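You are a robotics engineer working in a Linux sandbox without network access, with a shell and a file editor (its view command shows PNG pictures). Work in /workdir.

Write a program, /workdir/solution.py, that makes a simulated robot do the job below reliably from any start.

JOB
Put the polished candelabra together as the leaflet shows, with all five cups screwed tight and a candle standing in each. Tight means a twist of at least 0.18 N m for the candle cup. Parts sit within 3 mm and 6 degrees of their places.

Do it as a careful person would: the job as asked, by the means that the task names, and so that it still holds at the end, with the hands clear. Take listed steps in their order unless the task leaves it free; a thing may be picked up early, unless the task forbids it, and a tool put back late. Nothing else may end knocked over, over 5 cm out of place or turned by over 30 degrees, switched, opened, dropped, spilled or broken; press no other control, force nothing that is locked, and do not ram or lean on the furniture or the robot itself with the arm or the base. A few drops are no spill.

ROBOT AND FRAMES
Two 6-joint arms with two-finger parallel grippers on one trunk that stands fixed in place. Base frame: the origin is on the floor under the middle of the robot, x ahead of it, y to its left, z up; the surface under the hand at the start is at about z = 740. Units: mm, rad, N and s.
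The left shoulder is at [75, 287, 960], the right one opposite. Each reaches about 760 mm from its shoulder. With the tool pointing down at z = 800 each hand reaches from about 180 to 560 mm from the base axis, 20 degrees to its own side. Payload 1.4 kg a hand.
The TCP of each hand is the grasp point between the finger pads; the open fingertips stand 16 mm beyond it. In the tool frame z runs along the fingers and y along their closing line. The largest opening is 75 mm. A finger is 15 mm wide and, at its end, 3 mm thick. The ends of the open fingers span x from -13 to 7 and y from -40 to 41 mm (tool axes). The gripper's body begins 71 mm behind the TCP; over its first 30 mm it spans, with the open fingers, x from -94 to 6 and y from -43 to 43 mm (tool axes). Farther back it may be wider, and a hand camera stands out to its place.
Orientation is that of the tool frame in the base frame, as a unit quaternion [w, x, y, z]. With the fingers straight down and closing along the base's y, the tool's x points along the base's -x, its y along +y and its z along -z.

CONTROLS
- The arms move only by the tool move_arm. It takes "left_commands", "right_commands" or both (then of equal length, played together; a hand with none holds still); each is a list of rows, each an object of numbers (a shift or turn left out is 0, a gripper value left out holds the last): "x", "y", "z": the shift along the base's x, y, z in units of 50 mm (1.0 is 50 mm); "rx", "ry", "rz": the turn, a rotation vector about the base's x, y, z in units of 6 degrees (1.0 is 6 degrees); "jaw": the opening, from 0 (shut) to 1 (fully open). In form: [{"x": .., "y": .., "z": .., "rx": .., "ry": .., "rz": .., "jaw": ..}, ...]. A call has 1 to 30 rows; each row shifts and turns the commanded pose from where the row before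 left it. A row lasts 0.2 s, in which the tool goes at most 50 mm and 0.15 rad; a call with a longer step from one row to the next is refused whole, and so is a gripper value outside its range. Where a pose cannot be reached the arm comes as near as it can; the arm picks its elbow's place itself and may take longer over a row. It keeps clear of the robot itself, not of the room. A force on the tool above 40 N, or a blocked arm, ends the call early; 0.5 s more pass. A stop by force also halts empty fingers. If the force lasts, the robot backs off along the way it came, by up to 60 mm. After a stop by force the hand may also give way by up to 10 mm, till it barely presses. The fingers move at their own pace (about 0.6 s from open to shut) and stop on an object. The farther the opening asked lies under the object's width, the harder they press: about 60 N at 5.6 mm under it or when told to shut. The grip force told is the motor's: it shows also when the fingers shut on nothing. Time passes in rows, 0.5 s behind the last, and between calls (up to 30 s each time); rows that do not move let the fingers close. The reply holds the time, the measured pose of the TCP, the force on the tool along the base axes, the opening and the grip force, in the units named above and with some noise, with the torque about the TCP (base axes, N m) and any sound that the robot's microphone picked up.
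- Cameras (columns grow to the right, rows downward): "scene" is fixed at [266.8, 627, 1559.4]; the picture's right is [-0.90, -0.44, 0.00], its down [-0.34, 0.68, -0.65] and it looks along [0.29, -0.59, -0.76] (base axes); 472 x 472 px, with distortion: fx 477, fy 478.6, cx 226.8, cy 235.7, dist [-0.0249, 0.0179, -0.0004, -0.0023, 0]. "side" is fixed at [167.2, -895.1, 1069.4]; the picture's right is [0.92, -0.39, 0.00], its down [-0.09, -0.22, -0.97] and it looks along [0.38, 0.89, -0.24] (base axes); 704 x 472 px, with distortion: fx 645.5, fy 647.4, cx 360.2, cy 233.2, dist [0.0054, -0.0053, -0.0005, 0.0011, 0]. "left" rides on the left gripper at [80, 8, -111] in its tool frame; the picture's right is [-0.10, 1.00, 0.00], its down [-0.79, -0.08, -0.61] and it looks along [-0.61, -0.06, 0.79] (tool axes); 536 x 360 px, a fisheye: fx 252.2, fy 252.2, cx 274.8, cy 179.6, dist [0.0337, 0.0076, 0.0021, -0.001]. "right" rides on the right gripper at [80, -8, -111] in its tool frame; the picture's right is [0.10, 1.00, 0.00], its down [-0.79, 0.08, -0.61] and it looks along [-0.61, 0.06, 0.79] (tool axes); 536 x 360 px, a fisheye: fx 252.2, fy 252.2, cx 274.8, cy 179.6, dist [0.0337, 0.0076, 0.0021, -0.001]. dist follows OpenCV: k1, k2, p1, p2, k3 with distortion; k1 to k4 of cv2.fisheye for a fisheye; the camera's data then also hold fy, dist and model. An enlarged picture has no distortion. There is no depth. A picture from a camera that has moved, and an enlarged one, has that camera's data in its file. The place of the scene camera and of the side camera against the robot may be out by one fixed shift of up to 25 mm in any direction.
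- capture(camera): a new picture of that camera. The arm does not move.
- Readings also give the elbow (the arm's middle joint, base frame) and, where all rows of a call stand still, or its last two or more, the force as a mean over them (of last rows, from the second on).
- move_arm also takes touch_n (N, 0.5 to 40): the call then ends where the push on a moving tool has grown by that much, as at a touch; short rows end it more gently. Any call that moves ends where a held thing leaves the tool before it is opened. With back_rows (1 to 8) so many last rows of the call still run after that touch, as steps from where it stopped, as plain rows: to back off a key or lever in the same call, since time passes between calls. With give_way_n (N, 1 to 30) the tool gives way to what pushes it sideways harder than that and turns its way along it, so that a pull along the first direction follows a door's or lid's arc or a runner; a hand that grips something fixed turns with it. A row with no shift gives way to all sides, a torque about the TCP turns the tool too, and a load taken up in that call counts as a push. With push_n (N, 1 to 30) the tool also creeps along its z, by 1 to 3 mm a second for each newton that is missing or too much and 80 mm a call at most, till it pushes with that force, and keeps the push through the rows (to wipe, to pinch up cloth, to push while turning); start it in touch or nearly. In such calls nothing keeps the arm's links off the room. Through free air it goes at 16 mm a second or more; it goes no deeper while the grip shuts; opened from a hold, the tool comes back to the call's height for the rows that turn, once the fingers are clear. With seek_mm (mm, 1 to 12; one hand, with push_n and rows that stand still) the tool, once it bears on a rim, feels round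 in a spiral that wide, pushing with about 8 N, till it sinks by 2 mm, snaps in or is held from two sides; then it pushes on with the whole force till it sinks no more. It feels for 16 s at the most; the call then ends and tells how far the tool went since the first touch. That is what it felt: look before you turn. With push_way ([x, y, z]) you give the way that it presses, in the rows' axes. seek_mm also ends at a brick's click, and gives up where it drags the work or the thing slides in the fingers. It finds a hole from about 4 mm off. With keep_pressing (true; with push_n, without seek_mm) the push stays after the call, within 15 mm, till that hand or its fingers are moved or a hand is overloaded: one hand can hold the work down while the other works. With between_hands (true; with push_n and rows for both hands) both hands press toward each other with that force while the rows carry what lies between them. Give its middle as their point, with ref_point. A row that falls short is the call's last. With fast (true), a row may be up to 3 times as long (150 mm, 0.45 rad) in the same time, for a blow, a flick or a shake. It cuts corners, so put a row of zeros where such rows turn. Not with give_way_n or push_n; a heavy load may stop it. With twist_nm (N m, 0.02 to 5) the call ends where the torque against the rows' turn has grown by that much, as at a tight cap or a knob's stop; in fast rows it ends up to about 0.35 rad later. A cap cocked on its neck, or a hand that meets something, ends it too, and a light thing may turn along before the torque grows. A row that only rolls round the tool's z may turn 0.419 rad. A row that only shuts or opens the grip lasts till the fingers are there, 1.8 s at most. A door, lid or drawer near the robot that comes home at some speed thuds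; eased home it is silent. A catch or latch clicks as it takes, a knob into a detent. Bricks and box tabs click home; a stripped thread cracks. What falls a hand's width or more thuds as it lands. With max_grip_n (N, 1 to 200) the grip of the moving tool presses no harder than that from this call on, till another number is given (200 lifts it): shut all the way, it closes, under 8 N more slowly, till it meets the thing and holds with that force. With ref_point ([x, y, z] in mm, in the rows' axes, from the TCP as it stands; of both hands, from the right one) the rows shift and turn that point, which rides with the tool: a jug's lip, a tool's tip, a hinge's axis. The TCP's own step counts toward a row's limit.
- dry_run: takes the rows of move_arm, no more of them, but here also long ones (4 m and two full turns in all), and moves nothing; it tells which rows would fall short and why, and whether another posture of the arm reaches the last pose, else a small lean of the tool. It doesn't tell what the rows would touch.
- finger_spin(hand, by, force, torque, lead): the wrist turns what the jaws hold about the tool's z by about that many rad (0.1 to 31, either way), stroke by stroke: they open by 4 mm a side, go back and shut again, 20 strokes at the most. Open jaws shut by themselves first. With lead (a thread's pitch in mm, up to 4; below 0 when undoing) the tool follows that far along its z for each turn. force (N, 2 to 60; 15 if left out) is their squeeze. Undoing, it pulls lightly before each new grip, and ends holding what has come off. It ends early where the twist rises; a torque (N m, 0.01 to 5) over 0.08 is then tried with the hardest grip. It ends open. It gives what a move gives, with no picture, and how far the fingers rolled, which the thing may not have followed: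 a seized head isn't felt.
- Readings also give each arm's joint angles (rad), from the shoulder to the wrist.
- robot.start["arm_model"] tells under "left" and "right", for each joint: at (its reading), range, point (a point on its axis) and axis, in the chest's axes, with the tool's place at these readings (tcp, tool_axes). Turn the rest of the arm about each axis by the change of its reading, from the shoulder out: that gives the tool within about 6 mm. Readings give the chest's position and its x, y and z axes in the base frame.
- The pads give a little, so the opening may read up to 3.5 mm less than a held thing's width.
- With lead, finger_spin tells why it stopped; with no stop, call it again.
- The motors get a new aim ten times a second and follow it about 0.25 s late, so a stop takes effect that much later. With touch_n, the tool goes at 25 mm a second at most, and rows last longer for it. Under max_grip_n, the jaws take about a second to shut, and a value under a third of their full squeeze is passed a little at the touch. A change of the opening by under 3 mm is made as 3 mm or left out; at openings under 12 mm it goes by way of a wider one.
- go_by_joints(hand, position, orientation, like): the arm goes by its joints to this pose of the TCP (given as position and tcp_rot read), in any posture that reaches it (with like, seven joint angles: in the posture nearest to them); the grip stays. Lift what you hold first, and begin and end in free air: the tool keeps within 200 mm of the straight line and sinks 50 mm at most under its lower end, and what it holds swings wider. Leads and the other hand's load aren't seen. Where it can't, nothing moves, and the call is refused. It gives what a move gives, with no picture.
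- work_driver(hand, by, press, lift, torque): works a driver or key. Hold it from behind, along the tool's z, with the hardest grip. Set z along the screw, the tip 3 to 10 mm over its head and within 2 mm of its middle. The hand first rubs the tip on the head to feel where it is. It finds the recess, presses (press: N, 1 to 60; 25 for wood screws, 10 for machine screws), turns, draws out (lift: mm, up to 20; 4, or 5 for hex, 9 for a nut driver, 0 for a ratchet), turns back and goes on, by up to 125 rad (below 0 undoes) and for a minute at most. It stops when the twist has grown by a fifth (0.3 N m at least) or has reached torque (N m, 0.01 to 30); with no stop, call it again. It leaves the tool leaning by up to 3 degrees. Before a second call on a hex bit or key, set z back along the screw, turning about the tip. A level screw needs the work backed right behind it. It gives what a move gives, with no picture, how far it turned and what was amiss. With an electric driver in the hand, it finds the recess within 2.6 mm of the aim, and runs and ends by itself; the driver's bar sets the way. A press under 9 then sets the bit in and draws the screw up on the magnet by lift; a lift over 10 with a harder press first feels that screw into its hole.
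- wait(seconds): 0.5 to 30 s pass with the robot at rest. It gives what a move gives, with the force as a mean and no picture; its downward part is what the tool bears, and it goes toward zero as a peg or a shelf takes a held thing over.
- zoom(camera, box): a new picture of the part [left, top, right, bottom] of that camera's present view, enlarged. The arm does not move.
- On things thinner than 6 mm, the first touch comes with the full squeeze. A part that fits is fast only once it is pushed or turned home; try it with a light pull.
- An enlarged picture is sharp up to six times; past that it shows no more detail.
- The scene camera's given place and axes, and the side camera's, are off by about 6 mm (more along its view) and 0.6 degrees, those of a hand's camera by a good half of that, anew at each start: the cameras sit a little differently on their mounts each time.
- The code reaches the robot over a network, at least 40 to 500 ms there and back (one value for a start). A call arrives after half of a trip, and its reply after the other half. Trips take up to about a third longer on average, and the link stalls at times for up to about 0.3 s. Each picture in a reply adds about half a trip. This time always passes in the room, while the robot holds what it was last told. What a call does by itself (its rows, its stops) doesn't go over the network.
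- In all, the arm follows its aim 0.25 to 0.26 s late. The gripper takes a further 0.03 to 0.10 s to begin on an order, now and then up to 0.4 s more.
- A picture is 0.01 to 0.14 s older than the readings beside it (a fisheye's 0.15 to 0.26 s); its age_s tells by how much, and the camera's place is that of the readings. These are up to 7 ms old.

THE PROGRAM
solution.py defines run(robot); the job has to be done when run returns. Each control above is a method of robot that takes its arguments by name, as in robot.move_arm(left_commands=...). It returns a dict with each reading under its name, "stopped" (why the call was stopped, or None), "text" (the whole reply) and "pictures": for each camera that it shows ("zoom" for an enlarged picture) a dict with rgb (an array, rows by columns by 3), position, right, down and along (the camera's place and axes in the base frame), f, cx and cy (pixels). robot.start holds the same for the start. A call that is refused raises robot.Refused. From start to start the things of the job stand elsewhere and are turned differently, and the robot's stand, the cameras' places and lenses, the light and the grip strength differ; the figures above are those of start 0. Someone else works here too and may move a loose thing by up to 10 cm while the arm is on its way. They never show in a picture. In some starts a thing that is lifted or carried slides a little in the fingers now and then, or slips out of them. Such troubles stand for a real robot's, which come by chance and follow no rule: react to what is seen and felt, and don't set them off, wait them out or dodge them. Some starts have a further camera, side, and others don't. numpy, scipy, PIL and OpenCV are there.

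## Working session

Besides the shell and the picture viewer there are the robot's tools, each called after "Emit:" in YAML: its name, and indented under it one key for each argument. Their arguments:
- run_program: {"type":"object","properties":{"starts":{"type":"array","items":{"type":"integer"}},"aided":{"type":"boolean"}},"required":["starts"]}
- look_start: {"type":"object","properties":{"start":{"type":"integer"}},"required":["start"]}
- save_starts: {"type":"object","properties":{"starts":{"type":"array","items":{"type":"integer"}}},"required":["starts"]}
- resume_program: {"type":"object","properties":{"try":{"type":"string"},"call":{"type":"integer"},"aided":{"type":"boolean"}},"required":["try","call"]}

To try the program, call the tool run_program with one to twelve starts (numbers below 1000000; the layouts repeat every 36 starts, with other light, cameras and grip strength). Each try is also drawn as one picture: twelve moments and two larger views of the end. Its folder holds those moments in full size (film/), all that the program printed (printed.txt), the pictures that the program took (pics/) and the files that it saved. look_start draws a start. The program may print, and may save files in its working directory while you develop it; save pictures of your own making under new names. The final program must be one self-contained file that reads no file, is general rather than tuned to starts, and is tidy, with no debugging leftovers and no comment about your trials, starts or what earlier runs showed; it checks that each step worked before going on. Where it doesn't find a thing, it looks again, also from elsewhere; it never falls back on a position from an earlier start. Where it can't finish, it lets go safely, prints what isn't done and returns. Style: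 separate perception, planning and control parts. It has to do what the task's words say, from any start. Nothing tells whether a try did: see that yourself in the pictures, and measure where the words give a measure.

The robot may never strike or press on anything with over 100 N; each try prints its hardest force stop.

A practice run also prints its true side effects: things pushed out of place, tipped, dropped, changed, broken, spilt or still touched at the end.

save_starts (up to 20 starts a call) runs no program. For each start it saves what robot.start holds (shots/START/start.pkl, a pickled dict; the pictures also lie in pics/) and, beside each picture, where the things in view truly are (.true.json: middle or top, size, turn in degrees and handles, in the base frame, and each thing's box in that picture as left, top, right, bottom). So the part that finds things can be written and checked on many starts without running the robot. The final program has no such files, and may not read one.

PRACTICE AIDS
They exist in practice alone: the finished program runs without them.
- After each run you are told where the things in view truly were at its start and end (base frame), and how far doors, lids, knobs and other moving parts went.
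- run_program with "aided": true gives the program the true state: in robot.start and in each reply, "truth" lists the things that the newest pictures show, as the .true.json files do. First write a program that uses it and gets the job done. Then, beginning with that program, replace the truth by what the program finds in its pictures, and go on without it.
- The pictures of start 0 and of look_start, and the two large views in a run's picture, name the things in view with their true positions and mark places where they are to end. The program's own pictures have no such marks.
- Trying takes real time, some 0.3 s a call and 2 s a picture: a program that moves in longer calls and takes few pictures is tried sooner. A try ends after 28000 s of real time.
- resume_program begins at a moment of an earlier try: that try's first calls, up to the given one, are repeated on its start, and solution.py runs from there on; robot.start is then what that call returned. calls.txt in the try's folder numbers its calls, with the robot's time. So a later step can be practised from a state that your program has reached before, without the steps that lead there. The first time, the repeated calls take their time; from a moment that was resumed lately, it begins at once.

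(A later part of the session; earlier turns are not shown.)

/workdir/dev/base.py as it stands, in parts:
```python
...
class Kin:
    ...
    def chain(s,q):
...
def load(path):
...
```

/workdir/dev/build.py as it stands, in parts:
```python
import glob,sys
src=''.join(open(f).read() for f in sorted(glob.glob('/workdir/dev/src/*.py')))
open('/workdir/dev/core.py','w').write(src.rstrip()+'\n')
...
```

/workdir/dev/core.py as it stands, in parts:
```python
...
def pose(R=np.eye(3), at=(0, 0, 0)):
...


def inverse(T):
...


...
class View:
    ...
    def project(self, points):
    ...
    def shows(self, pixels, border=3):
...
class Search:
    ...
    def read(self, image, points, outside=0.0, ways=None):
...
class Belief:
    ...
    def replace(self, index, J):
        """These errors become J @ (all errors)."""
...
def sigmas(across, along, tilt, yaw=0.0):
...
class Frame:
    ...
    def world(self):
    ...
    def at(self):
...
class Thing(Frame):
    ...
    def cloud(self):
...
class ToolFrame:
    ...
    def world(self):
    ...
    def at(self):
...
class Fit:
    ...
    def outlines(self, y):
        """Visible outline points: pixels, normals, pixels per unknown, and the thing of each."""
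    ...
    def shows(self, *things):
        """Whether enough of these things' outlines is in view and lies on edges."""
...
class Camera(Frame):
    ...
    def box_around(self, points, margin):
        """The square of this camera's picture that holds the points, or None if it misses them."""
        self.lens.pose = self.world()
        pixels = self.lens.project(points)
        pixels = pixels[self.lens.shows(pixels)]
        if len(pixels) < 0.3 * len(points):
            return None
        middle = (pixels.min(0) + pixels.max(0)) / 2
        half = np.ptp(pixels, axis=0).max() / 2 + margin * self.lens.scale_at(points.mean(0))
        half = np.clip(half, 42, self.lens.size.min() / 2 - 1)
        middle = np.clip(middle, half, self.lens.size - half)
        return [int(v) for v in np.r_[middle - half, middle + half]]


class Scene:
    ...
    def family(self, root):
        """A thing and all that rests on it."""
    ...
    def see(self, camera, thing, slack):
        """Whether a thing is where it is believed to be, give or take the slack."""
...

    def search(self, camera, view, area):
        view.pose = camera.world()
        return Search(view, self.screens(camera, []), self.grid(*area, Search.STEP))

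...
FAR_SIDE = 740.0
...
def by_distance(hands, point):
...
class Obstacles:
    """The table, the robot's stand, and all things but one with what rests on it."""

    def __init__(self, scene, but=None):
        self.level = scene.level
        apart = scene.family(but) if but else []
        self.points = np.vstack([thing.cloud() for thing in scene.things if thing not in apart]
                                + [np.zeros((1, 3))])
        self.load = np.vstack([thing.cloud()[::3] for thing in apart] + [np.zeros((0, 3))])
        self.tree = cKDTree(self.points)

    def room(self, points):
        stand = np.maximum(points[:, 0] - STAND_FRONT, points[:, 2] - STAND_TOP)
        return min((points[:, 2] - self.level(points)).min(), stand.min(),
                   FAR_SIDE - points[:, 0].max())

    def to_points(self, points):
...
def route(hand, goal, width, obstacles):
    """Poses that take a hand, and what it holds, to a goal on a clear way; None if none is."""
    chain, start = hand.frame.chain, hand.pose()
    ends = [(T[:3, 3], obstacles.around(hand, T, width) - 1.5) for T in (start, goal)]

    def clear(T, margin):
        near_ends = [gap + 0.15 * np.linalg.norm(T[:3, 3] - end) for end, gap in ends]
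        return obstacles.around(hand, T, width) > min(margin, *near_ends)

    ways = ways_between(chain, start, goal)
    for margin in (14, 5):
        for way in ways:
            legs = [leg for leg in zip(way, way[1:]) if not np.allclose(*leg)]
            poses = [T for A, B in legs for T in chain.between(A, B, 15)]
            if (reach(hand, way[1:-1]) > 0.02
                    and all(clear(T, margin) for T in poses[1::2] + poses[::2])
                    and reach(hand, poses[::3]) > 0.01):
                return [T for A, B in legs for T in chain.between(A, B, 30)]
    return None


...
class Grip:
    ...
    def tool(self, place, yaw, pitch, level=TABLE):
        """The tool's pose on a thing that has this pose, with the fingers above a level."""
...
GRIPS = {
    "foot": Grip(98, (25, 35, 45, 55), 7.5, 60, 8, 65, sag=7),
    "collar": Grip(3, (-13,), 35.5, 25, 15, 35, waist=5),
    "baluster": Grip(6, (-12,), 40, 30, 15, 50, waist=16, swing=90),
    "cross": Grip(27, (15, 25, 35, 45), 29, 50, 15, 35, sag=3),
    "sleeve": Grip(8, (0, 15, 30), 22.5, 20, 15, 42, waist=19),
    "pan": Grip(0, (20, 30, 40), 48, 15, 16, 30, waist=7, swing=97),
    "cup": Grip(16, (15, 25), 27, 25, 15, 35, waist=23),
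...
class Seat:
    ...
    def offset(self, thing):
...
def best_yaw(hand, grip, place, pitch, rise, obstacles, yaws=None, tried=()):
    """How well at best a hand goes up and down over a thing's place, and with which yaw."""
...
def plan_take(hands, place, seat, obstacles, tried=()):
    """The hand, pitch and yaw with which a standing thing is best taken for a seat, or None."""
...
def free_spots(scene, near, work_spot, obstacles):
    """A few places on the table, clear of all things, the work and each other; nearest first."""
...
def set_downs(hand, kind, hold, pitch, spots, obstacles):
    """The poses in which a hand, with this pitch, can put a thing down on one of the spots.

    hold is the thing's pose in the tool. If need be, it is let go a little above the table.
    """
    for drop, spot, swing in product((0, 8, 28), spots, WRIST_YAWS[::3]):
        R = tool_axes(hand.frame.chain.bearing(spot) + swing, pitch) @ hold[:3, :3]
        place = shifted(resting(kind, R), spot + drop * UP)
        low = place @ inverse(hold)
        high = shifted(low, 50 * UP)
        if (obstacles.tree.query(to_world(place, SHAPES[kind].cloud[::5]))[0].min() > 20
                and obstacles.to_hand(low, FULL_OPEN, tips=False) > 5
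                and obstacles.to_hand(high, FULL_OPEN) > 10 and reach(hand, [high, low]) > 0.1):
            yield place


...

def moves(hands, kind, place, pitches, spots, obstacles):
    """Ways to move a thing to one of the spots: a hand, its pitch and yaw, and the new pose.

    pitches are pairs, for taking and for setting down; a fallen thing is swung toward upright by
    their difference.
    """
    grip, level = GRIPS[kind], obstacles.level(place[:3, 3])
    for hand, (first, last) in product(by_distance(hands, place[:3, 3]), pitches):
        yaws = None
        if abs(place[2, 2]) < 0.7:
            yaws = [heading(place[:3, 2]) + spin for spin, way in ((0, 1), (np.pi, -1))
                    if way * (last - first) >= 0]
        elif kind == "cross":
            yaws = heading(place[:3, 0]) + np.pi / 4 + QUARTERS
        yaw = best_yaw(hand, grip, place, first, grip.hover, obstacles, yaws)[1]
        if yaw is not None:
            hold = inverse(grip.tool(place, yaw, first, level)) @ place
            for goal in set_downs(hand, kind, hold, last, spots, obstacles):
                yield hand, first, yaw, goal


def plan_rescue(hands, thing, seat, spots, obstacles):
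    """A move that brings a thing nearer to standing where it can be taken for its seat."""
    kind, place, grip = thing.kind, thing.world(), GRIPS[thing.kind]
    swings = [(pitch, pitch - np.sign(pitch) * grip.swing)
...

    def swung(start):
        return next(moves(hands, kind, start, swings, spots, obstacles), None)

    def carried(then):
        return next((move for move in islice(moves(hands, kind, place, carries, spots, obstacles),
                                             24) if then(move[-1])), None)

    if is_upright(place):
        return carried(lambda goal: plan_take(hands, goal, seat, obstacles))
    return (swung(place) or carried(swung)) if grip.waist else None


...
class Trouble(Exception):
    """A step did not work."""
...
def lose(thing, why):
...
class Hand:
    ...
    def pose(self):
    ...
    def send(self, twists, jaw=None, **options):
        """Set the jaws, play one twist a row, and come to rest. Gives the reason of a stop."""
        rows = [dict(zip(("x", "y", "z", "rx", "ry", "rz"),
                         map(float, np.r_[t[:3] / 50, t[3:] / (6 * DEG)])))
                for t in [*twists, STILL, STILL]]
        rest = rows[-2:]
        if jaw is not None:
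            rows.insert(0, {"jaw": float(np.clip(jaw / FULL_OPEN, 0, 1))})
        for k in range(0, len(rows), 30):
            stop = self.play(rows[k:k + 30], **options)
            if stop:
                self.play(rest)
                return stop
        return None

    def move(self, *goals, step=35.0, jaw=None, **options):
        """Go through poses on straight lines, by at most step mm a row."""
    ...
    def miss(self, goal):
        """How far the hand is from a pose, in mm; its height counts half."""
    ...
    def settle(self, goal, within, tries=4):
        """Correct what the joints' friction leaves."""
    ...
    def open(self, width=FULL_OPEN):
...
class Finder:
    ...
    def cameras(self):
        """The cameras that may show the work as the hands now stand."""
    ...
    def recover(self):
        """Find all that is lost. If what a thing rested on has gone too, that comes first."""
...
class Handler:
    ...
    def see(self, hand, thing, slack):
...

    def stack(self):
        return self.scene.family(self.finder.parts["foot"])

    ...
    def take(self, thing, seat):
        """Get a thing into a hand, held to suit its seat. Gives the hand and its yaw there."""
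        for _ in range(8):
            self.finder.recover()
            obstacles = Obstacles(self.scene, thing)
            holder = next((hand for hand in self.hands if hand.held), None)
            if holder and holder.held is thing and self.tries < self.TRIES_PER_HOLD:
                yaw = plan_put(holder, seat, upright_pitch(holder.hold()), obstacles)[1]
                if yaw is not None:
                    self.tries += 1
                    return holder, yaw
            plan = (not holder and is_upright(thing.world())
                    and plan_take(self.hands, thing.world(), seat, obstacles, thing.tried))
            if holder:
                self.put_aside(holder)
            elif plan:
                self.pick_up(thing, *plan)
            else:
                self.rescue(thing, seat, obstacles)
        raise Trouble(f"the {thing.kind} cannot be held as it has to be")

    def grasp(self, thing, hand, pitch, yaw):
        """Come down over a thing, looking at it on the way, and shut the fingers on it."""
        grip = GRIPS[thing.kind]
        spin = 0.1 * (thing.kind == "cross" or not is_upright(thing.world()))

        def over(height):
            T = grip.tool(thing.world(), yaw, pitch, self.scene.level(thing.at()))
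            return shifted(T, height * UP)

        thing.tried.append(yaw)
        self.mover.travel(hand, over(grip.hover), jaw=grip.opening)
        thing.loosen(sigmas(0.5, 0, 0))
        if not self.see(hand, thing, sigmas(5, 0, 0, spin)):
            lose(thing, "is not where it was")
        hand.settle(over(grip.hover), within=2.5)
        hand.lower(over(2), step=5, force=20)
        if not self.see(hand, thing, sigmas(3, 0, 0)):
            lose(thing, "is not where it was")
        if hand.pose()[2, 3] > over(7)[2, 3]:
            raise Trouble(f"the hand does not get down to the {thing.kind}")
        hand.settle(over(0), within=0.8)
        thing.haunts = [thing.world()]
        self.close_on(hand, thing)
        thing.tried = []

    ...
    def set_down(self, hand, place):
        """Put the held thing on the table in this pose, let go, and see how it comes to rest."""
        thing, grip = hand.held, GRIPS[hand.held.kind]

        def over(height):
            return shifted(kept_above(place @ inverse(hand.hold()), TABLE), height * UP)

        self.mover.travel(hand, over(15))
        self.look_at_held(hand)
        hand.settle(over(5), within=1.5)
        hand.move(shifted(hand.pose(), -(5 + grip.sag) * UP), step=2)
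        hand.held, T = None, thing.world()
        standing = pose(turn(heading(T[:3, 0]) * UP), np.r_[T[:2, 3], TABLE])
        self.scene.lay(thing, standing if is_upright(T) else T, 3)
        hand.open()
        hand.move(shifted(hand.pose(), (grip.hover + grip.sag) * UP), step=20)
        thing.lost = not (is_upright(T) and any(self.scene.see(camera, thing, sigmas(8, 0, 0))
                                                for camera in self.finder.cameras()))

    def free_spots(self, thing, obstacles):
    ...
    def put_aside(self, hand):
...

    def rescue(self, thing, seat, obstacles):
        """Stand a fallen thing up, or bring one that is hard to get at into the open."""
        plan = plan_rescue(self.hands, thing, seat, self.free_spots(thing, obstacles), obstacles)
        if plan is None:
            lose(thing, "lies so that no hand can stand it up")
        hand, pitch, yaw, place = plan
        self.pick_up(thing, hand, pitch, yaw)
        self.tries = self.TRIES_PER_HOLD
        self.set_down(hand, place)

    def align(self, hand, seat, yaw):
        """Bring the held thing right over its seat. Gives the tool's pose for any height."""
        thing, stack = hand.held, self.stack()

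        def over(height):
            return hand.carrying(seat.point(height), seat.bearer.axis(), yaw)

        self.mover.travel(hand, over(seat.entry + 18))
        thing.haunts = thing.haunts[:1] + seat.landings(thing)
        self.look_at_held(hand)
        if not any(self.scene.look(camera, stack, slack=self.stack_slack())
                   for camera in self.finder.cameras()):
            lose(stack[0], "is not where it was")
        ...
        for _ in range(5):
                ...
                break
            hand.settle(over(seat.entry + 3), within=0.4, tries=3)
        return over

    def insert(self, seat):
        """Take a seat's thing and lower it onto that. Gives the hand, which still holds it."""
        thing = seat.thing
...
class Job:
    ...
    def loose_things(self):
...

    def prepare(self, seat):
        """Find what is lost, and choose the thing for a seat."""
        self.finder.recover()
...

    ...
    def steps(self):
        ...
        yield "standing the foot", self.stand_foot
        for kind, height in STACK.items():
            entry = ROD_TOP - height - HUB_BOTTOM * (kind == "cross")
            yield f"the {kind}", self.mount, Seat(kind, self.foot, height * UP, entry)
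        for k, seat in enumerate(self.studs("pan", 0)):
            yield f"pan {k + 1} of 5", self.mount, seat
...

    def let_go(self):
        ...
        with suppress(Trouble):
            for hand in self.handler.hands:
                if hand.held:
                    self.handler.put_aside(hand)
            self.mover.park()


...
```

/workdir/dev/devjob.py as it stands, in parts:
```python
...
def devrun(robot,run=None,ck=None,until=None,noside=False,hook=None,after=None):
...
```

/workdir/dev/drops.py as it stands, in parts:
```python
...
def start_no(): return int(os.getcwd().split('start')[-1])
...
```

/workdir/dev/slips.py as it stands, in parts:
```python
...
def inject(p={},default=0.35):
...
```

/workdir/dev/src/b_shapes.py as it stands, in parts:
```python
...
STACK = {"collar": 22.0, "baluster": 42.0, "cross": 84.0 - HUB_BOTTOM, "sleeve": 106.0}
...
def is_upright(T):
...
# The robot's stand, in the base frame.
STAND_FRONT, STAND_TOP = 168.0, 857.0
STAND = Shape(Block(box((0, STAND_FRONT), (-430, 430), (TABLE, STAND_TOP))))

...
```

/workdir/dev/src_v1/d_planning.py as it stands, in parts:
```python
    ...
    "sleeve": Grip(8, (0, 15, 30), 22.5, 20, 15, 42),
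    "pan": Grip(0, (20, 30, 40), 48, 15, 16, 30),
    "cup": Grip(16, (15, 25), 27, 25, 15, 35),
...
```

```bash
cd /workdir && cp -r dev/src /tmp/src_ctx6 && cp -r dev/src dev/src_ctx6_backup && python3 - <<'E'
import re
def sub(f,a,b):
    p='/workdir/dev/src/'+f; s=open(p).read(); assert s.count(a)==1,(f,a,s.count(a)); open(p,'w').write(s.replace(a,b))
# perception
sub('c_perception.py','''        if len(pixels) < 0.3 * len(points):
''','''        if len(pixels) < min(0.3 * len(points), 200):
''')
sub('c_perception.py','''    def search(self, camera, view, area):
''','''    def hidden(self, camera, thing):
        """Whether other things keep a camera from showing a thing."""
        fit = self.fit(camera, camera.lens, [thing])
        fit.outlines(fit.y)
        return fit.exposed < 0.3

    def search(self, camera, view, area):
''')
# planning
sub('d_planning.py','''    """The table, the robot's stand, and all things but one with what rests on it."""

    def __init__(self, scene, but=None):
        self.level = scene.level
''','''    """The table, the robot's stand and shoulders, and all things but one with what rests on it."""

    def __init__(self, scene, but=None):
        self.level = scene.level
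        self.shoulders = np.array([hand.frame.chain.root[:2] for hand in scene.hands.values()])
''')
sub('d_planning.py','''        return min((points[:, 2] - self.level(points)).min(), stand.min(),
                   FAR_SIDE - points[:, 0].max())
''','''        shoulder = np.linalg.norm(points[:, None, :2] - self.shoulders, axis=2) - SHOULDER_RADIUS
        return min((points[:, 2] - self.level(points)).min(), stand.min(), shoulder.min(),
                   FAR_SIDE - points[:, 0].max())
''')
sub('b_shapes.py','''STAND_FRONT, STAND_TOP = 168.0, 857.0
''','''STAND_FRONT, STAND_TOP, SHOULDER_RADIUS = 168.0, 857.0, 70.0
''')
sub('d_planning.py','for margin in (14, 5):','for margin in (14, 5, 1):')
sub('d_planning.py','waist=16, swing=90','waist=21, swing=90')
sub('d_planning.py','15, 16, 30, waist=7, swing=97)','15, 16, 30)')
sub('d_planning.py','product((0, 8, 28), spots','product((0, 4, 8), spots')
sub('d_planning.py','''def moves(hands, kind, place, pitches, spots, obstacles):
    """Ways to move a thing to one of the spots: a hand, its pitch and yaw, and the new pose.

    pitches are pairs, for taking and for setting down; a fallen thing is swung toward upright by
    their difference.
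    """
    grip, level = GRIPS[kind], obstacles.level(place[:3, 3])
    for hand, (first, last) in product(by_distance(hands, place[:3, 3]), pitches):
        yaws = None
''','''def moves(hands, kind, place, pitches, spots, obstacles, tried=()):
    """Ways to move a thing to one of the spots: a hand, its pitch and yaw, and the new pose.

    pitches are pairs, for taking and for setting down; a fallen thing is swung toward upright by
    their difference. The best way comes first.
    """
    grip, level, takes = GRIPS[kind], obstacles.level(place[:3, 3]), []
    for (far, hand), (rank, (first, last)) in product(enumerate(by_distance(hands, place[:3, 3])),
                                                      enumerate(pitches)):
        yaws = None
''')
sub('d_planning.py','''        yaw = best_yaw(hand, grip, place, first, grip.hover, obstacles, yaws)[1]
        if yaw is not None:
            hold = inverse(grip.tool(place, yaw, first, level)) @ place
            for goal in set_downs(hand, kind, hold, last, spots, obstacles):
                yield hand, first, yaw, goal


def plan_rescue(hands, thing, seat, spots, obstacles):
    """A move that brings a thing nearer to standing where it can be taken for its seat."""
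''','''        worth, yaw = best_yaw(hand, grip, place, first, grip.hover, obstacles, yaws, tried)
        if yaw is not None:
            takes.append((worth - 0.1 * rank - 0.3 * far, hand, first, last, yaw))
    for _, hand, first, last, yaw in sorted(takes, key=lambda take: -take[0]):
        hold = inverse(grip.tool(place, yaw, first, level)) @ place
        for goal in set_downs(hand, kind, hold, last, spots, obstacles):
            yield hand, first, yaw, goal


def plan_rescue(hands, thing, seat, spots, obstacles):
    """A move that brings a thing nearer to standing on a spot where it can be taken for a seat.

    Without a seat, any of the spots will do.
    """
''')
sub('d_planning.py','''    def swung(start):
        return next(moves(hands, kind, start, swings, spots, obstacles), None)

    def carried(then):
        return next((move for move in islice(moves(hands, kind, place, carries, spots, obstacles),
                                             24) if then(move[-1])), None)

    if is_upright(place):
        return carried(lambda goal: plan_take(hands, goal, seat, obstacles))
    return (swung(place) or carried(swung)) if grip.waist else None
''','''    def swung(start, tried=()):
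        return next(moves(hands, kind, start, swings, spots, obstacles, tried), None)

    def carried(then):
        options = moves(hands, kind, place, carries, spots, obstacles, thing.tried)
        return next((move for move in islice(options, 24) if then(move[-1])), None)

    if is_upright(place):
        return carried(lambda goal: seat is None or plan_take(hands, goal, seat, obstacles))
    return (swung(place, thing.tried) or carried(swung)) if grip.waist else None
''')
# control
sub('e_control.py','''        if stop:
            raise Trouble(f"a move was {stop}")
''','''        if stop:
            raise Trouble(f"a move was {stop}")
        if hand.miss(goal) > 40:
            raise Trouble("the hand does not get to where it is sent")
''')
# job
sub('f_job.py','''    def stack(self):
''','''    def expect(self, hand, thing, slack):
        """A thing has to be where it is believed to be, if the hand's camera can show that."""
        if not (self.see(hand, thing, slack)
                or self.scene.hidden(self.scene.cameras[hand.side], thing)):
            lose(thing, "is not where it was")

    def stack(self):
''')
sub('f_job.py','''        if not self.see(hand, thing, sigmas(5, 0, 0, spin)):
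            lose(thing, "is not where it was")
''','''        self.expect(hand, thing, sigmas(5, 0, 0, spin))
''')
sub('f_job.py','''        if not self.see(hand, thing, sigmas(3, 0, 0)):
            lose(thing, "is not where it was")
''','''        self.expect(hand, thing, sigmas(3, 0, 0))
''')
sub('f_job.py','''        hand.settle(over(5), within=1.5)
''','''        hand.settle(over(5), within=1.5)
        if hand.miss(over(5)) > 8:
            raise Trouble(f"the {thing.kind} does not get down to the table")
''')
sub('f_job.py','''            hand.settle(over(seat.entry + 3), within=0.4, tries=3)
        return over
''','''            hand.settle(over(seat.entry + 3), within=0.4, tries=3)
        if np.linalg.norm(seat.offset(thing)[:2]) > 3:
            raise Trouble(f"the {thing.kind} does not get over its place")
        return over
''')
sub('f_job.py','''    def rescue(self, thing, seat, obstacles):
        """Stand a fallen thing up, or bring one that is hard to get at into the open."""
''','''    def empty_hands(self):
        for hand in self.hands:
            if hand.held:
                self.put_aside(hand)

    def rescue(self, thing, seat=None):
        """Stand a fallen thing up, or bring one that is hard to get at into the open."""
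        obstacles = Obstacles(self.scene, thing)
''')
sub('f_job.py','self.rescue(thing, seat, obstacles)','self.rescue(thing, seat)')
sub('f_job.py','''    def prepare(self, seat):
''','''    def make_room(self):
        """Move away what stands so near the foot that the cross's arms would be in the way."""
        self.handler.empty_hands()
        for thing in self.loose_things():
            self.finder.recover()
            if (thing.kind not in ("tray", "cross")
                    and np.linalg.norm((thing.at() - self.foot.at())[:2]) < 150):
                self.handler.rescue(thing)

    def prepare(self, seat):
''')
sub('f_job.py','''        for kind, height in STACK.items():
''','''        for kind, height in STACK.items():
            if kind == "cross":
                yield "making room for the cross", self.make_room
''')
sub('f_job.py','''            for hand in self.handler.hands:
                if hand.held:
                    self.handler.put_aside(hand)
''','''            self.handler.empty_hands()
''')
E
python3 dev/build.py && awk 'length>100{print FILENAME": "FNR}' dev/core.py; grep -n "TROUBLE\|STEP\|RESCUE\|INJECT\|END" runs/026_start83/log.txt | tail -22 | cut -c1-170; ls runs/026_start83/ck_tr* runs/026_start81/ck_tr* runs/026_start78/ck_tr*
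```

```text
527:  [971] RESCUE candle [717.36 124.76 752.75] [-0.91  0.41  0.  ]
549:STEP candle 2 of 5
552:  [1015] TROUBLE Trouble('the hand does not get down to the candle')
558:  [1027] INJECT candle from [ 626.31 -171.04  803.89] rise 54
559:  [1029] TROUBLE Trouble('the candle has slipped out of the fingers')
566:  [1036] RESCUE candle [701.86 -96.19 754.08] [ 0.28 -0.96 -0.03]
567:  [1036] TROUBLE Trouble('the candle lies so that no hand can stand it up')
573:  [1043] RESCUE candle [701.48 -96.22 754.44] [ 0.29 -0.96 -0.03]
574:  [1043] TROUBLE Trouble('the candle lies so that no hand can stand it up')
580:  [1050] RESCUE candle [701.4  -96.7  754.45] [ 0.29 -0.96 -0.03]
581:  [1050] TROUBLE Trouble('the candle lies so that no hand can stand it up')
587:  [1057] RESCUE candle [701.41 -95.96 753.31] [ 0.29 -0.96 -0.03]
588:  [1057] TROUBLE Trouble('the candle lies so that no hand can stand it up')
594:  [1064] RESCUE candle [701.81 -96.28 753.38] [ 0.29 -0.96 -0.03]
595:  [1064] TROUBLE Trouble('the candle lies so that no hand can stand it up')
601:  [1071] RESCUE candle [701.56 -96.71 754.02] [ 0.29 -0.96 -0.04]
602:  [1071] TROUBLE Trouble('the candle lies so that no hand can stand it up')
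608:  [1078] RESCUE candle [701.92 -96.88 753.37] [ 0.29 -0.96 -0.03]
609:  [1078] TROUBLE Trouble('the candle lies so that no hand can stand it up')
615:  [1085] RESCUE candle [701.6  -96.85 753.74] [ 0.29 -0.96 -0.03]
616:  [1085] TROUBLE Trouble('the candle lies so that no hand can stand it up')
618:END GAVE UP at candle 2 of 5: the candle lies so that no hand can stand it up real 3399 cpu 181 {'zoom': (402, 402), 'move_arm': (654, 2743), 'capture': (32, 36)}
runs/026_start78/ck_trouble1.pkl
runs/026_start78/ck_trouble2.pkl
runs/026_start78/ck_trouble3.pkl
runs/026_start78/ck_trouble4.pkl
runs/026_start78/ck_trouble5.pkl
runs/026_start78/ck_trouble6.pkl
runs/026_start81/ck_trouble1.pkl
runs/026_start81/ck_trouble10.pkl
runs/026_start81/ck_trouble2.pkl
runs/026_start81/ck_trouble3.pkl
runs/026_start81/ck_trouble4.pkl
runs/026_start81/ck_trouble5.pkl
runs/026_start81/ck_trouble6.pkl
runs/026_start81/ck_trouble7.pkl
runs/026_start81/ck_trouble8.pkl
runs/026_start81/ck_trouble9.pkl
runs/026_start83/ck_trouble1.pkl
runs/026_start83/ck_trouble10.pkl
runs/026_start83/ck_trouble11.pkl
runs/026_start83/ck_trouble12.pkl
runs/026_start83/ck_trouble13.pkl
runs/026_start83/ck_trouble14.pkl
runs/026_start83/ck_trouble15.pkl
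runs/026_start83/ck_trouble16.pkl
runs/026_start83/ck_trouble17.pkl
runs/026_start83/ck_trouble18.pkl
runs/026_start83/ck_trouble2.pkl
runs/026_start83/ck_trouble3.pkl
runs/026_start83/ck_trouble4.pkl
runs/026_start83/ck_trouble5.pkl
runs/026_start83/ck_trouble6.pkl
runs/026_start83/ck_trouble7.pkl
runs/026_start83/ck_trouble8.pkl
runs/026_start83/ck_trouble9.pkl
```

```bash
cd /workdir && grep -n "TROUBLE\|checkpoint trouble" runs/026_start83/log.txt | head -24 | cut -c1-150; grep -n "TROUBLE\|checkpoint trouble" runs/026_start81/log.txt | head -8 | cut -c1-150;  cat > /tmp/t1.py <<'E'
import sys,glob,pickle,time; sys.path.insert(0,'/workdir/dev')
from core import *
np.set_printoptions(precision=1,suppress=True,linewidth=200)
def ld(r,c): return pickle.load(open(f'runs/{r}/ck_{c}.pkl','rb'))[0]
for r in ('026_start79','026_start78'):
    job=ld(r,'baluster'); H=job.handler
    for t in job.loose_things():
        d=np.linalg.norm((t.at()-job.foot.at())[:2])
        if t.kind not in('tray','cross') and d<150:
            t0=time.time(); ob=Obstacles(job.scene,t); p=plan_rescue(H.hands,t,None,H.free_spots(t,ob),ob)
            print(r,t.kind,t.at(),round(d),p and (p[0].side,np.degrees(p[1]),np.degrees(p[2]),p[3][:3,3]),time.time()-t0)
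for r in ('026_start79','026_start81','026_start83'):
  for f in sorted(glob.glob(f'runs/{r}/ck_trouble*.pkl'),key=lambda f:int(f.split('trouble')[1][:-4]))[:12]:
    job,n=pickle.load(open(f,'rb')); h=job.mover.busy
    if h is None: continue
    cam=job.scene.cameras[h.side]
    lost=[t for t in job.scene.things if t.lost]
    for t in lost:
        pts=np.vstack([x.cloud() for x in job.scene.family(t)]); cam.lens.pose=cam.world(); px=cam.lens.project(pts)
        print(r,n,t.kind,h.side,'in view',cam.lens.shows(px).sum(),'of',len(pts),'hidden',job.scene.hidden(cam,t))
E
timeout 300 python3 /tmp/t1.py | head -50
```

```text
95:  [139] TROUBLE Trouble('the cross does not go down')
106:  [160] TROUBLE Trouble('the cross does not go down')
124:  [190] TROUBLE Trouble('the sleeve has slipped out of the fingers')
125:== checkpoint trouble1 after call 190 clock 313.9
160:  [277] TROUBLE Trouble('the sleeve does not go down')
171:  [298] TROUBLE Trouble('the sleeve does not go down')
181:  [317] TROUBLE Trouble('the sleeve does not go down')
216:  [371] TROUBLE Trouble('the foot is not where it was')
217:== checkpoint trouble2 after call 371 clock 565.9
226:  [387] TROUBLE Trouble('the foot is not where it was')
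227:== checkpoint trouble3 after call 387 clock 594.1
250:  [424] TROUBLE Trouble('the pan has slipped out of the fingers')
251:== checkpoint trouble4 after call 424 clock 660.9
275:  [463] TROUBLE Trouble('the pan has slipped out of the fingers')
276:== checkpoint trouble5 after call 463 clock 726.9
304:  [516] TROUBLE Trouble('the pan has slipped out of the fingers')
305:== checkpoint trouble6 after call 516 clock 807.5
332:  [562] TROUBLE Trouble('the cup has slipped out of the fingers')
333:== checkpoint trouble7 after call 562 clock 878.7
512:  [939] TROUBLE Trouble('the candle has slipped out of the fingers')
513:== checkpoint trouble8 after call 939 clock 1804.3
552:  [1015] TROUBLE Trouble('the hand does not get down to the candle')
553:== checkpoint trouble9 after call 1015 clock 1926.4
559:  [1029] TROUBLE Trouble('the candle has slipped out of the fingers')
56:  [72] TROUBLE Trouble('the collar has slipped out of the fingers')
57:== checkpoint trouble1 after call 72 clock 116.8
66:  [87] TROUBLE Trouble('the collar is not where it was')
67:== checkpoint trouble2 after call 87 clock 131.9
76:  [99] TROUBLE Trouble('the collar is not where it was')
77:== checkpoint trouble3 after call 99 clock 143.7
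86:  [111] TROUBLE Trouble('the collar is not where it was')
87:== checkpoint trouble4 after call 111 clock 155.9
026_start79 cup [371.7 -78.4 749. ] 136 ('right', np.float64(14.999999999999998), np.float64(30.391746445383372), array([ 270. , -150.1,  740.1])) 1.1106898784637451
026_start78 cup [ 327.9 -106.2  749.7] 148 ('right', np.float64(14.999999999999998), np.float64(30.859926049940498), array([470.,  10., 740.])) 1.0354490280151367
026_start79 101 baluster left in view 451 of 451 hidden False
026_start79 207 cross left in view 992 of 1069 hidden False
026_start79 275 pan right in view 317 of 317 hidden False
026_start79 372 pan right in view 317 of 317 hidden False
026_start79 406 pan right in view 317 of 317 hidden False
026_start79 438 cup right in view 384 of 384 hidden True
026_start79 461 cup right in view 384 of 384 hidden True
026_start79 480 cup right in view 384 of 384 hidden True
026_start81 72 collar left in view 266 of 266 hidden False
026_start81 87 collar left in view 266 of 266 hidden True
026_start81 99 collar left in view 266 of 266 hidden True
026_start81 111 collar left in view 266 of 266 hidden True
026_start81 134 collar left in view 266 of 266 hidden True
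026_start81 157 collar left in view 266 of 266 hidden True
026_start81 180 collar left in view 266 of 266 hidden True
026_start81 202 collar left in view 266 of 266 hidden True
026_start81 225 collar left in view 266 of 266 hidden True
026_start81 247 collar left in view 266 of 266 hidden True
026_start83 190 sleeve left in view 259 of 259 hidden False
026_start83 371 foot right in view 1037 of 3843 hidden False
026_start83 387 foot right in view 1118 of 3843 hidden False
026_start83 424 pan right in view 317 of 317 hidden False
026_start83 463 pan right in view 317 of 317 hidden False
026_start83 516 pan right in view 317 of 317 hidden False
026_start83 562 cup right in view 384 of 384 hidden False
026_start83 939 candle right in view 242 of 380 hidden False
026_start83 1029 candle right in view 183 of 380 hidden False
026_start83 1036 candle right in view 380 of 380 hidden False
026_start83 1043 candle right in view 380 of 380 hidden False
```

```bash
cd /workdir && cat > solution.py <<'E'
import sys; sys.path.insert(0,'/workdir/dev')
from slips import *
def run(robot):
    if start_no() in (117,112): inject({'candle':0.15,'foot':0.15})
    devrun(robot,noside=start_no()%2==1)
E
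grep -n "def start_no" -A3 dev/drops.py
```

```text
3:def start_no(): return int(os.getcwd().split('start')[-1])
4-def seat_for(job,kind):
5-    h={'collar':22,'baluster':42,'sleeve':106,'pan':140,'cup':143,'candle':157}[kind]
6-    return Seat(kind,job.foot,h*UP,max(ROD_TOP-h,12))
```

Emit:
run_program:
  starts: [115,114,74,76,117,112]
  aided: true

```text
start 115: the program ran to its end; ended at 1858 s after 814 calls; force stops 0; side effects: none; picture: runs/027_start115/film.png
truly, at the start (base frame, mm): candelabra foot middle [553.0, 51.0, 816.0], turned -96.0 degrees; brass collar middle [434.0, 142.0, 750.0], turned -76.0 degrees; brass baluster middle [313.0, 127.0, 761.0], turned -86.0 degrees; brass sleeve middle [337.0, 188.0, 757.0], turned -78.0 degrees; brass arm cross middle [568.0, 305.0, 765.0], turned -59.0 degrees; drip pan middle [439.0, -74.0, 762.0], turned -86.0 degrees; red candle middle [514.0, -68.0, 793.0], turned -86.0 degrees; drip pan middle [444.0, -139.0, 762.0], turned -86.0 degrees; red candle middle [519.0, -133.0, 793.0], turned -86.0 degrees; drip pan middle [449.0, -203.0, 762.0], turned -86.0 degrees; red candle middle [523.0, -198.0, 793.0], turned -86.0 degrees; drip pan middle [453.0, -268.0, 762.0], turned -86.0 degrees; red candle middle [528.0, -263.0, 793.0], turned -86.0 degrees; drip pan middle [458.0, -333.0, 762.0], turned -86.0 degrees; red candle middle [533.0, -328.0, 793.0], turned -86.0 degrees; candle cup middle [364.0, -79.0, 768.0], turned -86.0 degrees
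truly, at the end (base frame, mm): candelabra foot middle [278.0, 24.0, 816.0], turned -130.0 degrees; brass collar middle [278.0, 24.0, 772.0], turned 5.0 degrees; brass baluster middle [279.0, 24.0, 803.0], turned -167.0 degrees; brass sleeve middle [278.0, 24.0, 863.0], turned -94.0 degrees; brass arm cross middle [278.0, 24.0, 830.0], turned -137.0 degrees; drip pan middle [278.0, 24.0, 884.0], turned -92.0 degrees; red candle middle [340.0, 82.0, 902.0], turned -60.0 degrees; drip pan middle [341.0, 82.0, 846.0], turned -126.0 degrees; red candle middle [219.0, 86.0, 902.0], turned -39.0 degrees; drip pan middle [220.0, 86.0, 846.0], turned -13.0 degrees; red candle middle [337.0, -38.0, 902.0], turned -55.0 degrees; drip pan middle [336.0, -37.0, 846.0], turned 1.0 degrees; red candle middle [216.0, -35.0, 902.0], turned -32.0 degrees; drip pan middle [217.0, -35.0, 846.0], turned -4.0 degrees; red candle middle [278.0, 24.0, 940.0], turned -27.0 degrees; candle cup middle [278.0, 24.0, 901.0], turned -99.0 degrees
done

start 114: the program ran to its end; ended at 1629 s after 891 calls; force stops 0; side effects: none; picture: runs/027_start114/film.png
truly, at the start (base frame, mm): candelabra foot middle [510.0, 46.0, 816.0], turned -72.0 degrees; brass collar middle [358.0, 171.0, 750.0], turned -84.0 degrees; brass baluster middle [412.0, 261.0, 761.0], turned -106.0 degrees; brass sleeve middle [315.0, 248.0, 757.0], turned -92.0 degrees; brass arm cross middle [584.0, 292.0, 765.0], turned -57.0 degrees; drip pan middle [404.0, -97.0, 762.0], turned -82.0 degrees; red candle middle [478.0, -86.0, 793.0], turned -82.0 degrees; drip pan middle [413.0, -161.0, 762.0], turned -82.0 degrees; red candle middle [487.0, -151.0, 793.0], turned -82.0 degrees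; drip pan middle [422.0, -226.0, 762.0], turned -82.0 degrees; red candle middle [496.0, -215.0, 793.0], turned -82.0 degrees; drip pan middle [431.0, -290.0, 762.0], turned -82.0 degrees; red candle middle [506.0, -280.0, 793.0], turned -82.0 degrees; drip pan middle [440.0, -354.0, 762.0], turned -82.0 degrees; red candle middle [515.0, -344.0, 793.0], turned -82.0 degrees; candle cup middle [330.0, -108.0, 768.0], turned -82.0 degrees
truly, at the end (base frame, mm): candelabra foot middle [278.0, 33.0, 816.0], turned -91.0 degrees; brass collar middle [277.0, 34.0, 772.0], turned -43.0 degrees; brass baluster middle [278.0, 33.0, 803.0], turned -85.0 degrees; brass sleeve middle [278.0, 33.0, 863.0], turned 25.0 degrees; brass arm cross middle [278.0, 33.0, 830.0], turned -45.0 degrees; drip pan middle [279.0, 34.0, 884.0], turned -116.0 degrees; red candle middle [339.0, 93.0, 902.0], turned -54.0 degrees; drip pan middle [338.0, 92.0, 846.0], turned 1.0 degrees; red candle middle [218.0, 93.0, 902.0], turned -33.0 degrees; drip pan middle [218.0, 93.0, 846.0], turned 65.0 degrees; red candle middle [338.0, -27.0, 902.0], turned -48.0 degrees; drip pan middle [338.0, -27.0, 846.0], turned 3.0 degrees; red candle middle [217.0, -27.0, 902.0], turned -24.0 degrees; drip pan middle [219.0, -27.0, 846.0], turned 25.0 degrees; red candle middle [278.0, 33.0, 940.0], turned -19.0 degrees; candle cup middle [278.0, 33.0, 901.0], turned -41.0 degrees
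done

start 74: the program ran to its end; ended at 1553 s after 837 calls; force stops 0; side effects: none; picture: runs/027_start74/film.png
truly, at the start (base frame, mm): candelabra foot middle [572.0, 58.0, 816.0], turned -91.0 degrees; brass collar middle [441.0, 182.0, 750.0], turned -75.0 degrees; brass baluster middle [366.0, 210.0, 761.0], turned -66.0 degrees; brass sleeve middle [419.0, 326.0, 757.0], turned -61.0 degrees; brass arm cross middle [616.0, 283.0, 765.0], turned -45.0 degrees; drip pan middle [500.0, -71.0, 762.0], turned -94.0 degrees; red candle middle [574.0, -75.0, 793.0], turned -94.0 degrees; drip pan middle [496.0, -135.0, 762.0], turned -94.0 degrees; red candle middle [570.0, -140.0, 793.0], turned -94.0 degrees; drip pan middle [492.0, -200.0, 762.0], turned -94.0 degrees; red candle middle [566.0, -205.0, 793.0], turned -94.0 degrees; drip pan middle [488.0, -265.0, 762.0], turned -94.0 degrees; red candle middle [563.0, -270.0, 793.0], turned -94.0 degrees; drip pan middle [484.0, -330.0, 762.0], turned -94.0 degrees; red candle middle [559.0, -335.0, 793.0], turned -94.0 degrees; candle cup middle [425.0, -66.0, 768.0], turned -94.0 degrees
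truly, at the end (base frame, mm): candelabra foot middle [289.0, 17.0, 816.0], turned -118.0 degrees; brass collar middle [289.0, 17.0, 772.0], turned -170.0 degrees; brass baluster middle [289.0, 17.0, 803.0], turned -30.0 degrees; brass sleeve middle [289.0, 17.0, 863.0], turned -111.0 degrees; brass arm cross middle [289.0, 17.0, 830.0], turned -47.0 degrees; drip pan middle [289.0, 17.0, 884.0], turned -119.0 degrees; red candle middle [351.0, 74.0, 902.0], turned -65.0 degrees; drip pan middle [351.0, 74.0, 846.0], turned -134.0 degrees; red candle middle [231.0, 79.0, 902.0], turned -45.0 degrees; drip pan middle [232.0, 80.0, 846.0], turned -22.0 degrees; red candle middle [347.0, -46.0, 902.0], turned -62.0 degrees; drip pan middle [346.0, -45.0, 846.0], turned 12.0 degrees; red candle middle [226.0, -41.0, 902.0], turned -39.0 degrees; drip pan middle [226.0, -40.0, 846.0], turned 6.0 degrees; red candle middle [288.0, 17.0, 940.0], turned -35.0 degrees; candle cup middle [289.0, 17.0, 901.0], turned -79.0 degrees
done

start 76: the program ran to its end; ended at 1767 s after 945 calls; force stops 0; side effects: none; picture: runs/027_start76/film.png
truly, at the start (base frame, mm): candelabra foot middle [488.0, 48.0, 816.0], turned -76.0 degrees; brass collar middle [384.0, 208.0, 750.0], turned -87.0 degrees; brass baluster middle [371.0, 272.0, 761.0], turned -121.0 degrees; brass sleeve middle [404.0, 352.0, 757.0], turned -94.0 degrees; brass arm cross middle [573.0, 310.0, 765.0], turned -44.0 degrees; drip pan middle [571.0, -101.0, 762.0], turned -105.0 degrees; red candle middle [644.0, -121.0, 793.0], turned -105.0 degrees; drip pan middle [555.0, -164.0, 762.0], turned -105.0 degrees; red candle middle [627.0, -184.0, 793.0], turned -105.0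 degrees; drip pan middle [538.0, -227.0, 762.0], turned -105.0 degrees; red candle middle [610.0, -246.0, 793.0], turned -105.0 degrees; drip pan middle [521.0, -290.0, 762.0], turned -105.0 degrees; red candle middle [593.0, -309.0, 793.0], turned -105.0 degrees; drip pan middle [504.0, -353.0, 762.0], turned -105.0 degrees; red candle middle [577.0, -372.0, 793.0], turned -105.0 degrees; candle cup middle [499.0, -82.0, 768.0], turned -105.0 degrees
truly, at the end (base frame, mm): candelabra foot middle [285.0, 1.0, 816.0], turned -135.0 degrees; brass collar middle [285.0, 1.0, 772.0], turned -41.0 degrees; brass baluster middle [285.0, 1.0, 803.0], turned -78.0 degrees; brass sleeve middle [285.0, 2.0, 863.0], turned 162.0 degrees; brass arm cross middle [285.0, 2.0, 830.0], turned -137.0 degrees; drip pan middle [285.0, 2.0, 884.0], turned -124.0 degrees; red candle middle [347.0, 60.0, 902.0], turned -72.0 degrees; drip pan middle [347.0, 61.0, 846.0], turned 0.0 degrees; red candle middle [227.0, 63.0, 902.0], turned -51.0 degrees; drip pan middle [227.0, 64.0, 846.0], turned -9.0 degrees; red candle middle [343.0, -60.0, 902.0], turned -70.0 degrees; drip pan middle [344.0, -60.0, 846.0], turned 2.0 degrees; red candle middle [223.0, -57.0, 902.0], turned -88.0 degrees; drip pan middle [224.0, -56.0, 846.0], turned -125.0 degrees; red candle middle [285.0, 1.0, 940.0], turned -44.0 degrees; candle cup middle [285.0, 1.0, 901.0], turned -105.0 degrees
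done

start 117: the program ran to its end; ended at 2429 s after 1113 calls; force stops 0; side effects: none; picture: runs/027_start117/film.png
truly, at the start (base frame, mm): candelabra foot middle [482.0, 57.0, 816.0], turned -92.0 degrees; brass collar middle [417.0, 199.0, 750.0], turned -110.0 degrees; brass baluster middle [348.0, 162.0, 761.0], turned -63.0 degrees; brass sleeve middle [381.0, 328.0, 757.0], turned -75.0 degrees; brass arm cross middle [577.0, 282.0, 765.0], turned -44.0 degrees; drip pan middle [532.0, -74.0, 762.0], turned -91.0 degrees; red candle middle [607.0, -76.0, 793.0], turned -91.0 degrees; drip pan middle [530.0, -139.0, 762.0], turned -91.0 degrees; red candle middle [605.0, -141.0, 793.0], turned -91.0 degrees; drip pan middle [529.0, -204.0, 762.0], turned -91.0 degrees; red candle middle [604.0, -206.0, 793.0], turned -91.0 degrees; drip pan middle [528.0, -269.0, 762.0], turned -91.0 degrees; red candle middle [603.0, -271.0, 793.0], turned -91.0 degrees; drip pan middle [526.0, -334.0, 762.0], turned -91.0 degrees; red candle middle [601.0, -336.0, 793.0], turned -91.0 degrees; candle cup middle [457.0, -73.0, 768.0], turned -91.0 degrees
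truly, at the end (base frame, mm): candelabra foot middle [282.0, -2.0, 816.0], turned -98.0 degrees; brass collar middle [283.0, -2.0, 772.0], turned 149.0 degrees; brass baluster middle [282.0, -2.0, 803.0], turned 7.0 degrees; brass sleeve middle [282.0, -2.0, 863.0], turned -81.0 degrees; brass arm cross middle [282.0, -2.0, 830.0], turned -137.0 degrees; drip pan middle [282.0, -2.0, 884.0], turned -60.0 degrees; red candle middle [344.0, 56.0, 902.0], turned -62.0 degrees; drip pan middle [345.0, 56.0, 846.0], turned 24.0 degrees; red candle middle [224.0, 60.0, 902.0], turned -53.0 degrees; drip pan middle [224.0, 60.0, 846.0], turned -7.0 degrees; red candle middle [340.0, -64.0, 902.0], turned -62.0 degrees; drip pan middle [340.0, -63.0, 846.0], turned -74.0 degrees; red candle middle [220.0, -60.0, 902.0], turned -40.0 degrees; drip pan middle [220.0, -59.0, 846.0], turned -38.0 degrees; red candle middle [282.0, -2.0, 940.0], turned -35.0 degrees; candle cup middle [282.0, -2.0, 901.0], turned -94.0 degrees
done

start 112: the program ran to its end; ended at 1184 s after 758 calls; force stops 0; side effects: none; picture: runs/027_start112/film.png
truly, at the start (base frame, mm): candelabra foot middle [488.0, 48.0, 816.0], turned -76.0 degrees; brass collar middle [384.0, 208.0, 750.0], turned -87.0 degrees; brass baluster middle [371.0, 272.0, 761.0], turned -121.0 degrees; brass sleeve middle [404.0, 352.0, 757.0], turned -94.0 degrees; brass arm cross middle [573.0, 310.0, 765.0], turned -44.0 degrees; drip pan middle [571.0, -101.0, 762.0], turned -105.0 degrees; red candle middle [644.0, -121.0, 793.0], turned -105.0 degrees; drip pan middle [555.0, -164.0, 762.0], turned -105.0 degrees; red candle middle [627.0, -184.0, 793.0], turned -105.0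 degrees; drip pan middle [538.0, -227.0, 762.0], turned -105.0 degrees; red candle middle [610.0, -246.0, 793.0], turned -105.0 degrees; drip pan middle [521.0, -290.0, 762.0], turned -105.0 degrees; red candle middle [593.0, -309.0, 793.0], turned -105.0 degrees; drip pan middle [504.0, -353.0, 762.0], turned -105.0 degrees; red candle middle [577.0, -372.0, 793.0], turned -105.0 degrees; candle cup middle [499.0, -82.0, 768.0], turned -105.0 degrees
truly, at the end (base frame, mm): candelabra foot middle [290.0, 3.0, 816.0], turned -98.0 degrees; brass collar middle [290.0, 3.0, 772.0], turned 155.0 degrees; brass baluster middle [290.0, 4.0, 803.0], turned 111.0 degrees; brass sleeve middle [290.0, 3.0, 863.0], turned 164.0 degrees; brass arm cross middle [290.0, 3.0, 830.0], turned -136.0 degrees; drip pan middle [290.0, 3.0, 884.0], turned -124.0 degrees; red candle middle [644.0, -121.0, 793.0], turned -105.0 degrees; drip pan middle [350.0, 63.0, 846.0], turned 1.0 degrees; red candle middle [627.0, -184.0, 793.0], turned -105.0 degrees; drip pan middle [230.0, 64.0, 846.0], turned -9.0 degrees; red candle middle [610.0, -247.0, 793.0], turned -105.0 degrees; drip pan middle [348.0, -58.0, 846.0], turned 4.0 degrees; red candle middle [593.0, -309.0, 793.0], turned -105.0 degrees; drip pan middle [230.0, -56.0, 846.0], turned -107.0 degrees; red candle middle [576.0, -372.0, 793.0], turned -105.0 degrees; candle cup middle [290.0, 3.0, 901.0], turned -90.0 degrees
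GAVE UP at cup 2 of 5: the cup is not where it was
```

```bash
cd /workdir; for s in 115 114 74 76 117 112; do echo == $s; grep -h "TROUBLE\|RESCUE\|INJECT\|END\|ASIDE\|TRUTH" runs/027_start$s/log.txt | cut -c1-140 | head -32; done
```

```text
== 115
  [94] TROUBLE Trouble('the collar does not go down')
  [137] RESCUE cup [371.12 -81.2  748.97] [0. 0. 1.]
  [187] TROUBLE Trouble('the cross does not go down')
END done real 3232 cpu 144 {'zoom': (267, 328), 'move_arm': (540, 2705), 'capture': (7, 8)}
== 114
  [132] TROUBLE Trouble('the baluster does not go down')
  [197] TROUBLE Trouble('the sleeve has slipped out of the fingers')
   [198] TRUTH sleeve tilted [337.0, 147.0, 751.0] 90 23.0
  [205] RESCUE sleeve [342.64 131.53 750.55] [-0.39  0.92 -0.01]
  [245] TROUBLE Trouble('the sleeve does not go down')
END done real 2940 cpu 153 {'zoom': (306, 295), 'move_arm': (576, 2441), 'capture': (9, 8)}
== 74
  [96] TROUBLE Trouble('the collar does not go down')
  [177] TROUBLE Trouble('the cross does not go down')
END done real 2952 cpu 151 {'zoom': (284, 277), 'move_arm': (545, 2476), 'capture': (8, 7)}
== 76
   [49] TRUTH foot moved [488.0, 48.0, 816.0] [417.0, 32.0, 816.0] tilt 0
  [50] TROUBLE Trouble('the foot is not where it was')
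  [62] TROUBLE Trouble('the hand does not get down to the foot')
  [189] TROUBLE Trouble('the cross does not go down')
  [220] TROUBLE Trouble('the cross does not go down')
  [872] TROUBLE Trouble('the hand does not get down to the candle')
END done real 3157 cpu 160 {'zoom': (311, 318), 'move_arm': (625, 2624), 'capture': (9, 8)}
== 117
  [54] INJECT foot from [452.32  50.28 757.15] rise 17
  [56] TROUBLE Trouble('the foot has slipped out of the fingers')
  [90] INJECT collar from [402.77 161.2  815.12] rise 75
  [92] TROUBLE Trouble('the collar has slipped out of the fingers')
  [137] TROUBLE Trouble('the collar does not go down')
  [189] INJECT cross from [558.78 252.11 817.82] rise 78
  [191] TROUBLE Trouble('the cross has slipped out of the fingers')
  [223] TROUBLE Trouble('the cross does not go down')
  [244] TROUBLE Trouble('the cross does not go down')
  [271] TROUBLE Trouble('the cross does not go down')
  [300] INJECT sleeve from [390.17 326.45 772.1 ] rise 32
  [302] TROUBLE Trouble('the sleeve has slipped out of the fingers')
   [303] TRUTH sleeve tilted [364.0, 330.0, 751.0] 90 -93.0
  [310] RESCUE sleeve [392.47 328.52 750.89] [-1.    0.05 -0.  ]
  [363] INJECT pan from [517.7  -70.44 817.9 ] rise 61
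  [365] TROUBLE Trouble('the pan has slipped out of the fingers')
  [433] INJECT pan from [ 535.91 -206.42  811.32] rise 54
  [435] TROUBLE Trouble('the pan has slipped out of the fingers')
  [475] INJECT pan from [ 522.08 -256.92  803.34] rise 46
  [477] TROUBLE Trouble('the pan has slipped out of the fingers')
   [478] TRUTH pan tilted [513.0, -251.0, 758.0] 18 -86.0
  [489] RESCUE pan [ 519.16 -259.35  758.37] [ 0.12 -0.2  -0.97]
  [489] TROUBLE Trouble('the pan lies so that no hand can stand it up')
   [508] TRUTH pan tilted [513.0, -253.0, 759.0] 19 -89.0
  [540] INJECT pan from [ 538.67 -337.92  797.24] rise 40
  [542] TROUBLE Trouble('the pan has slipped out of the fingers')
  [721] INJECT cup from [ 464.78 -204.86  823.42] rise 74
  [723] TROUBLE Trouble('the cup has slipped out of the fingers')
  [732] RESCUE cup [ 478.54 -200.3   763.65] [ 0.93  0.36 -0.  ]
  [753] RESCUE cup [ 323.82 -200.27  749.39] [0.78 0.56 0.29]
END done real 3869 cpu 187 {'zoom': (381, 469), 'move_arm': (714, 3147), 'capture': (18, 20)}
== 112
  [302] INJECT pan from [ 502.95 -356.32  796.77] rise 39
  [304] TROUBLE Trouble('the pan has slipped out of the fingers')
  [407] INJECT cup from [ 480.65 -147.76  793.  ] rise 43
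  [409] TROUBLE Trouble('the cup has slipped out of the fingers')
  [472] RESCUE cup [ 469.71 -424.24  752.83] [-0.45 -0.87 -0.18]
  [474] TROUBLE Trouble('the cup is not where it was')
  [515] RESCUE cup [ 467.23 -420.51  752.67] [-0.45 -0.87 -0.18]
  [518] TROUBLE Trouble('the cup is not where it was')
  [550] RESCUE cup [ 468.11 -425.97  752.68] [-0.46 -0.87 -0.18]
  [552] TROUBLE Trouble('the cup is not where it was')
  [593] RESCUE cup [ 473.06 -424.32  752.71] [-0.45 -0.87 -0.19]
  [596] TROUBLE Trouble('the cup is not where it was')
  [633] RESCUE cup [ 471.45 -427.55  752.89] [-0.46 -0.87 -0.19]
  [635] TROUBLE Trouble('the cup is not where it was')
  [673] RESCUE cup [ 471.47 -426.63  752.98] [-0.46 -0.87 -0.19]
  [676] TROUBLE Trouble('the cup is not where it was')
  [714] RESCUE cup [ 474.9  -425.77  753.09] [-0.45 -0.87 -0.18]
  [716] TROUBLE Trouble('the cup is not where it was')
  [734] RESCUE cup [ 573.28 -572.24  754.04] [ 0.93  0.36 -0.  ]
  [736] TROUBLE Trouble('the cup is not where it was')
  [753] RESCUE cup [ 573.21 -572.03  754.1 ] [ 0.93  0.36 -0.  ]
  [755] TROUBLE Trouble('the cup is not where it was')
END GAVE UP at cup 2 of 5: the cup is not where it was real 1729 cpu 174 {'zoom': (417, 454), 'move_arm': (302, 1019), 'capture': (39, 40)}
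```

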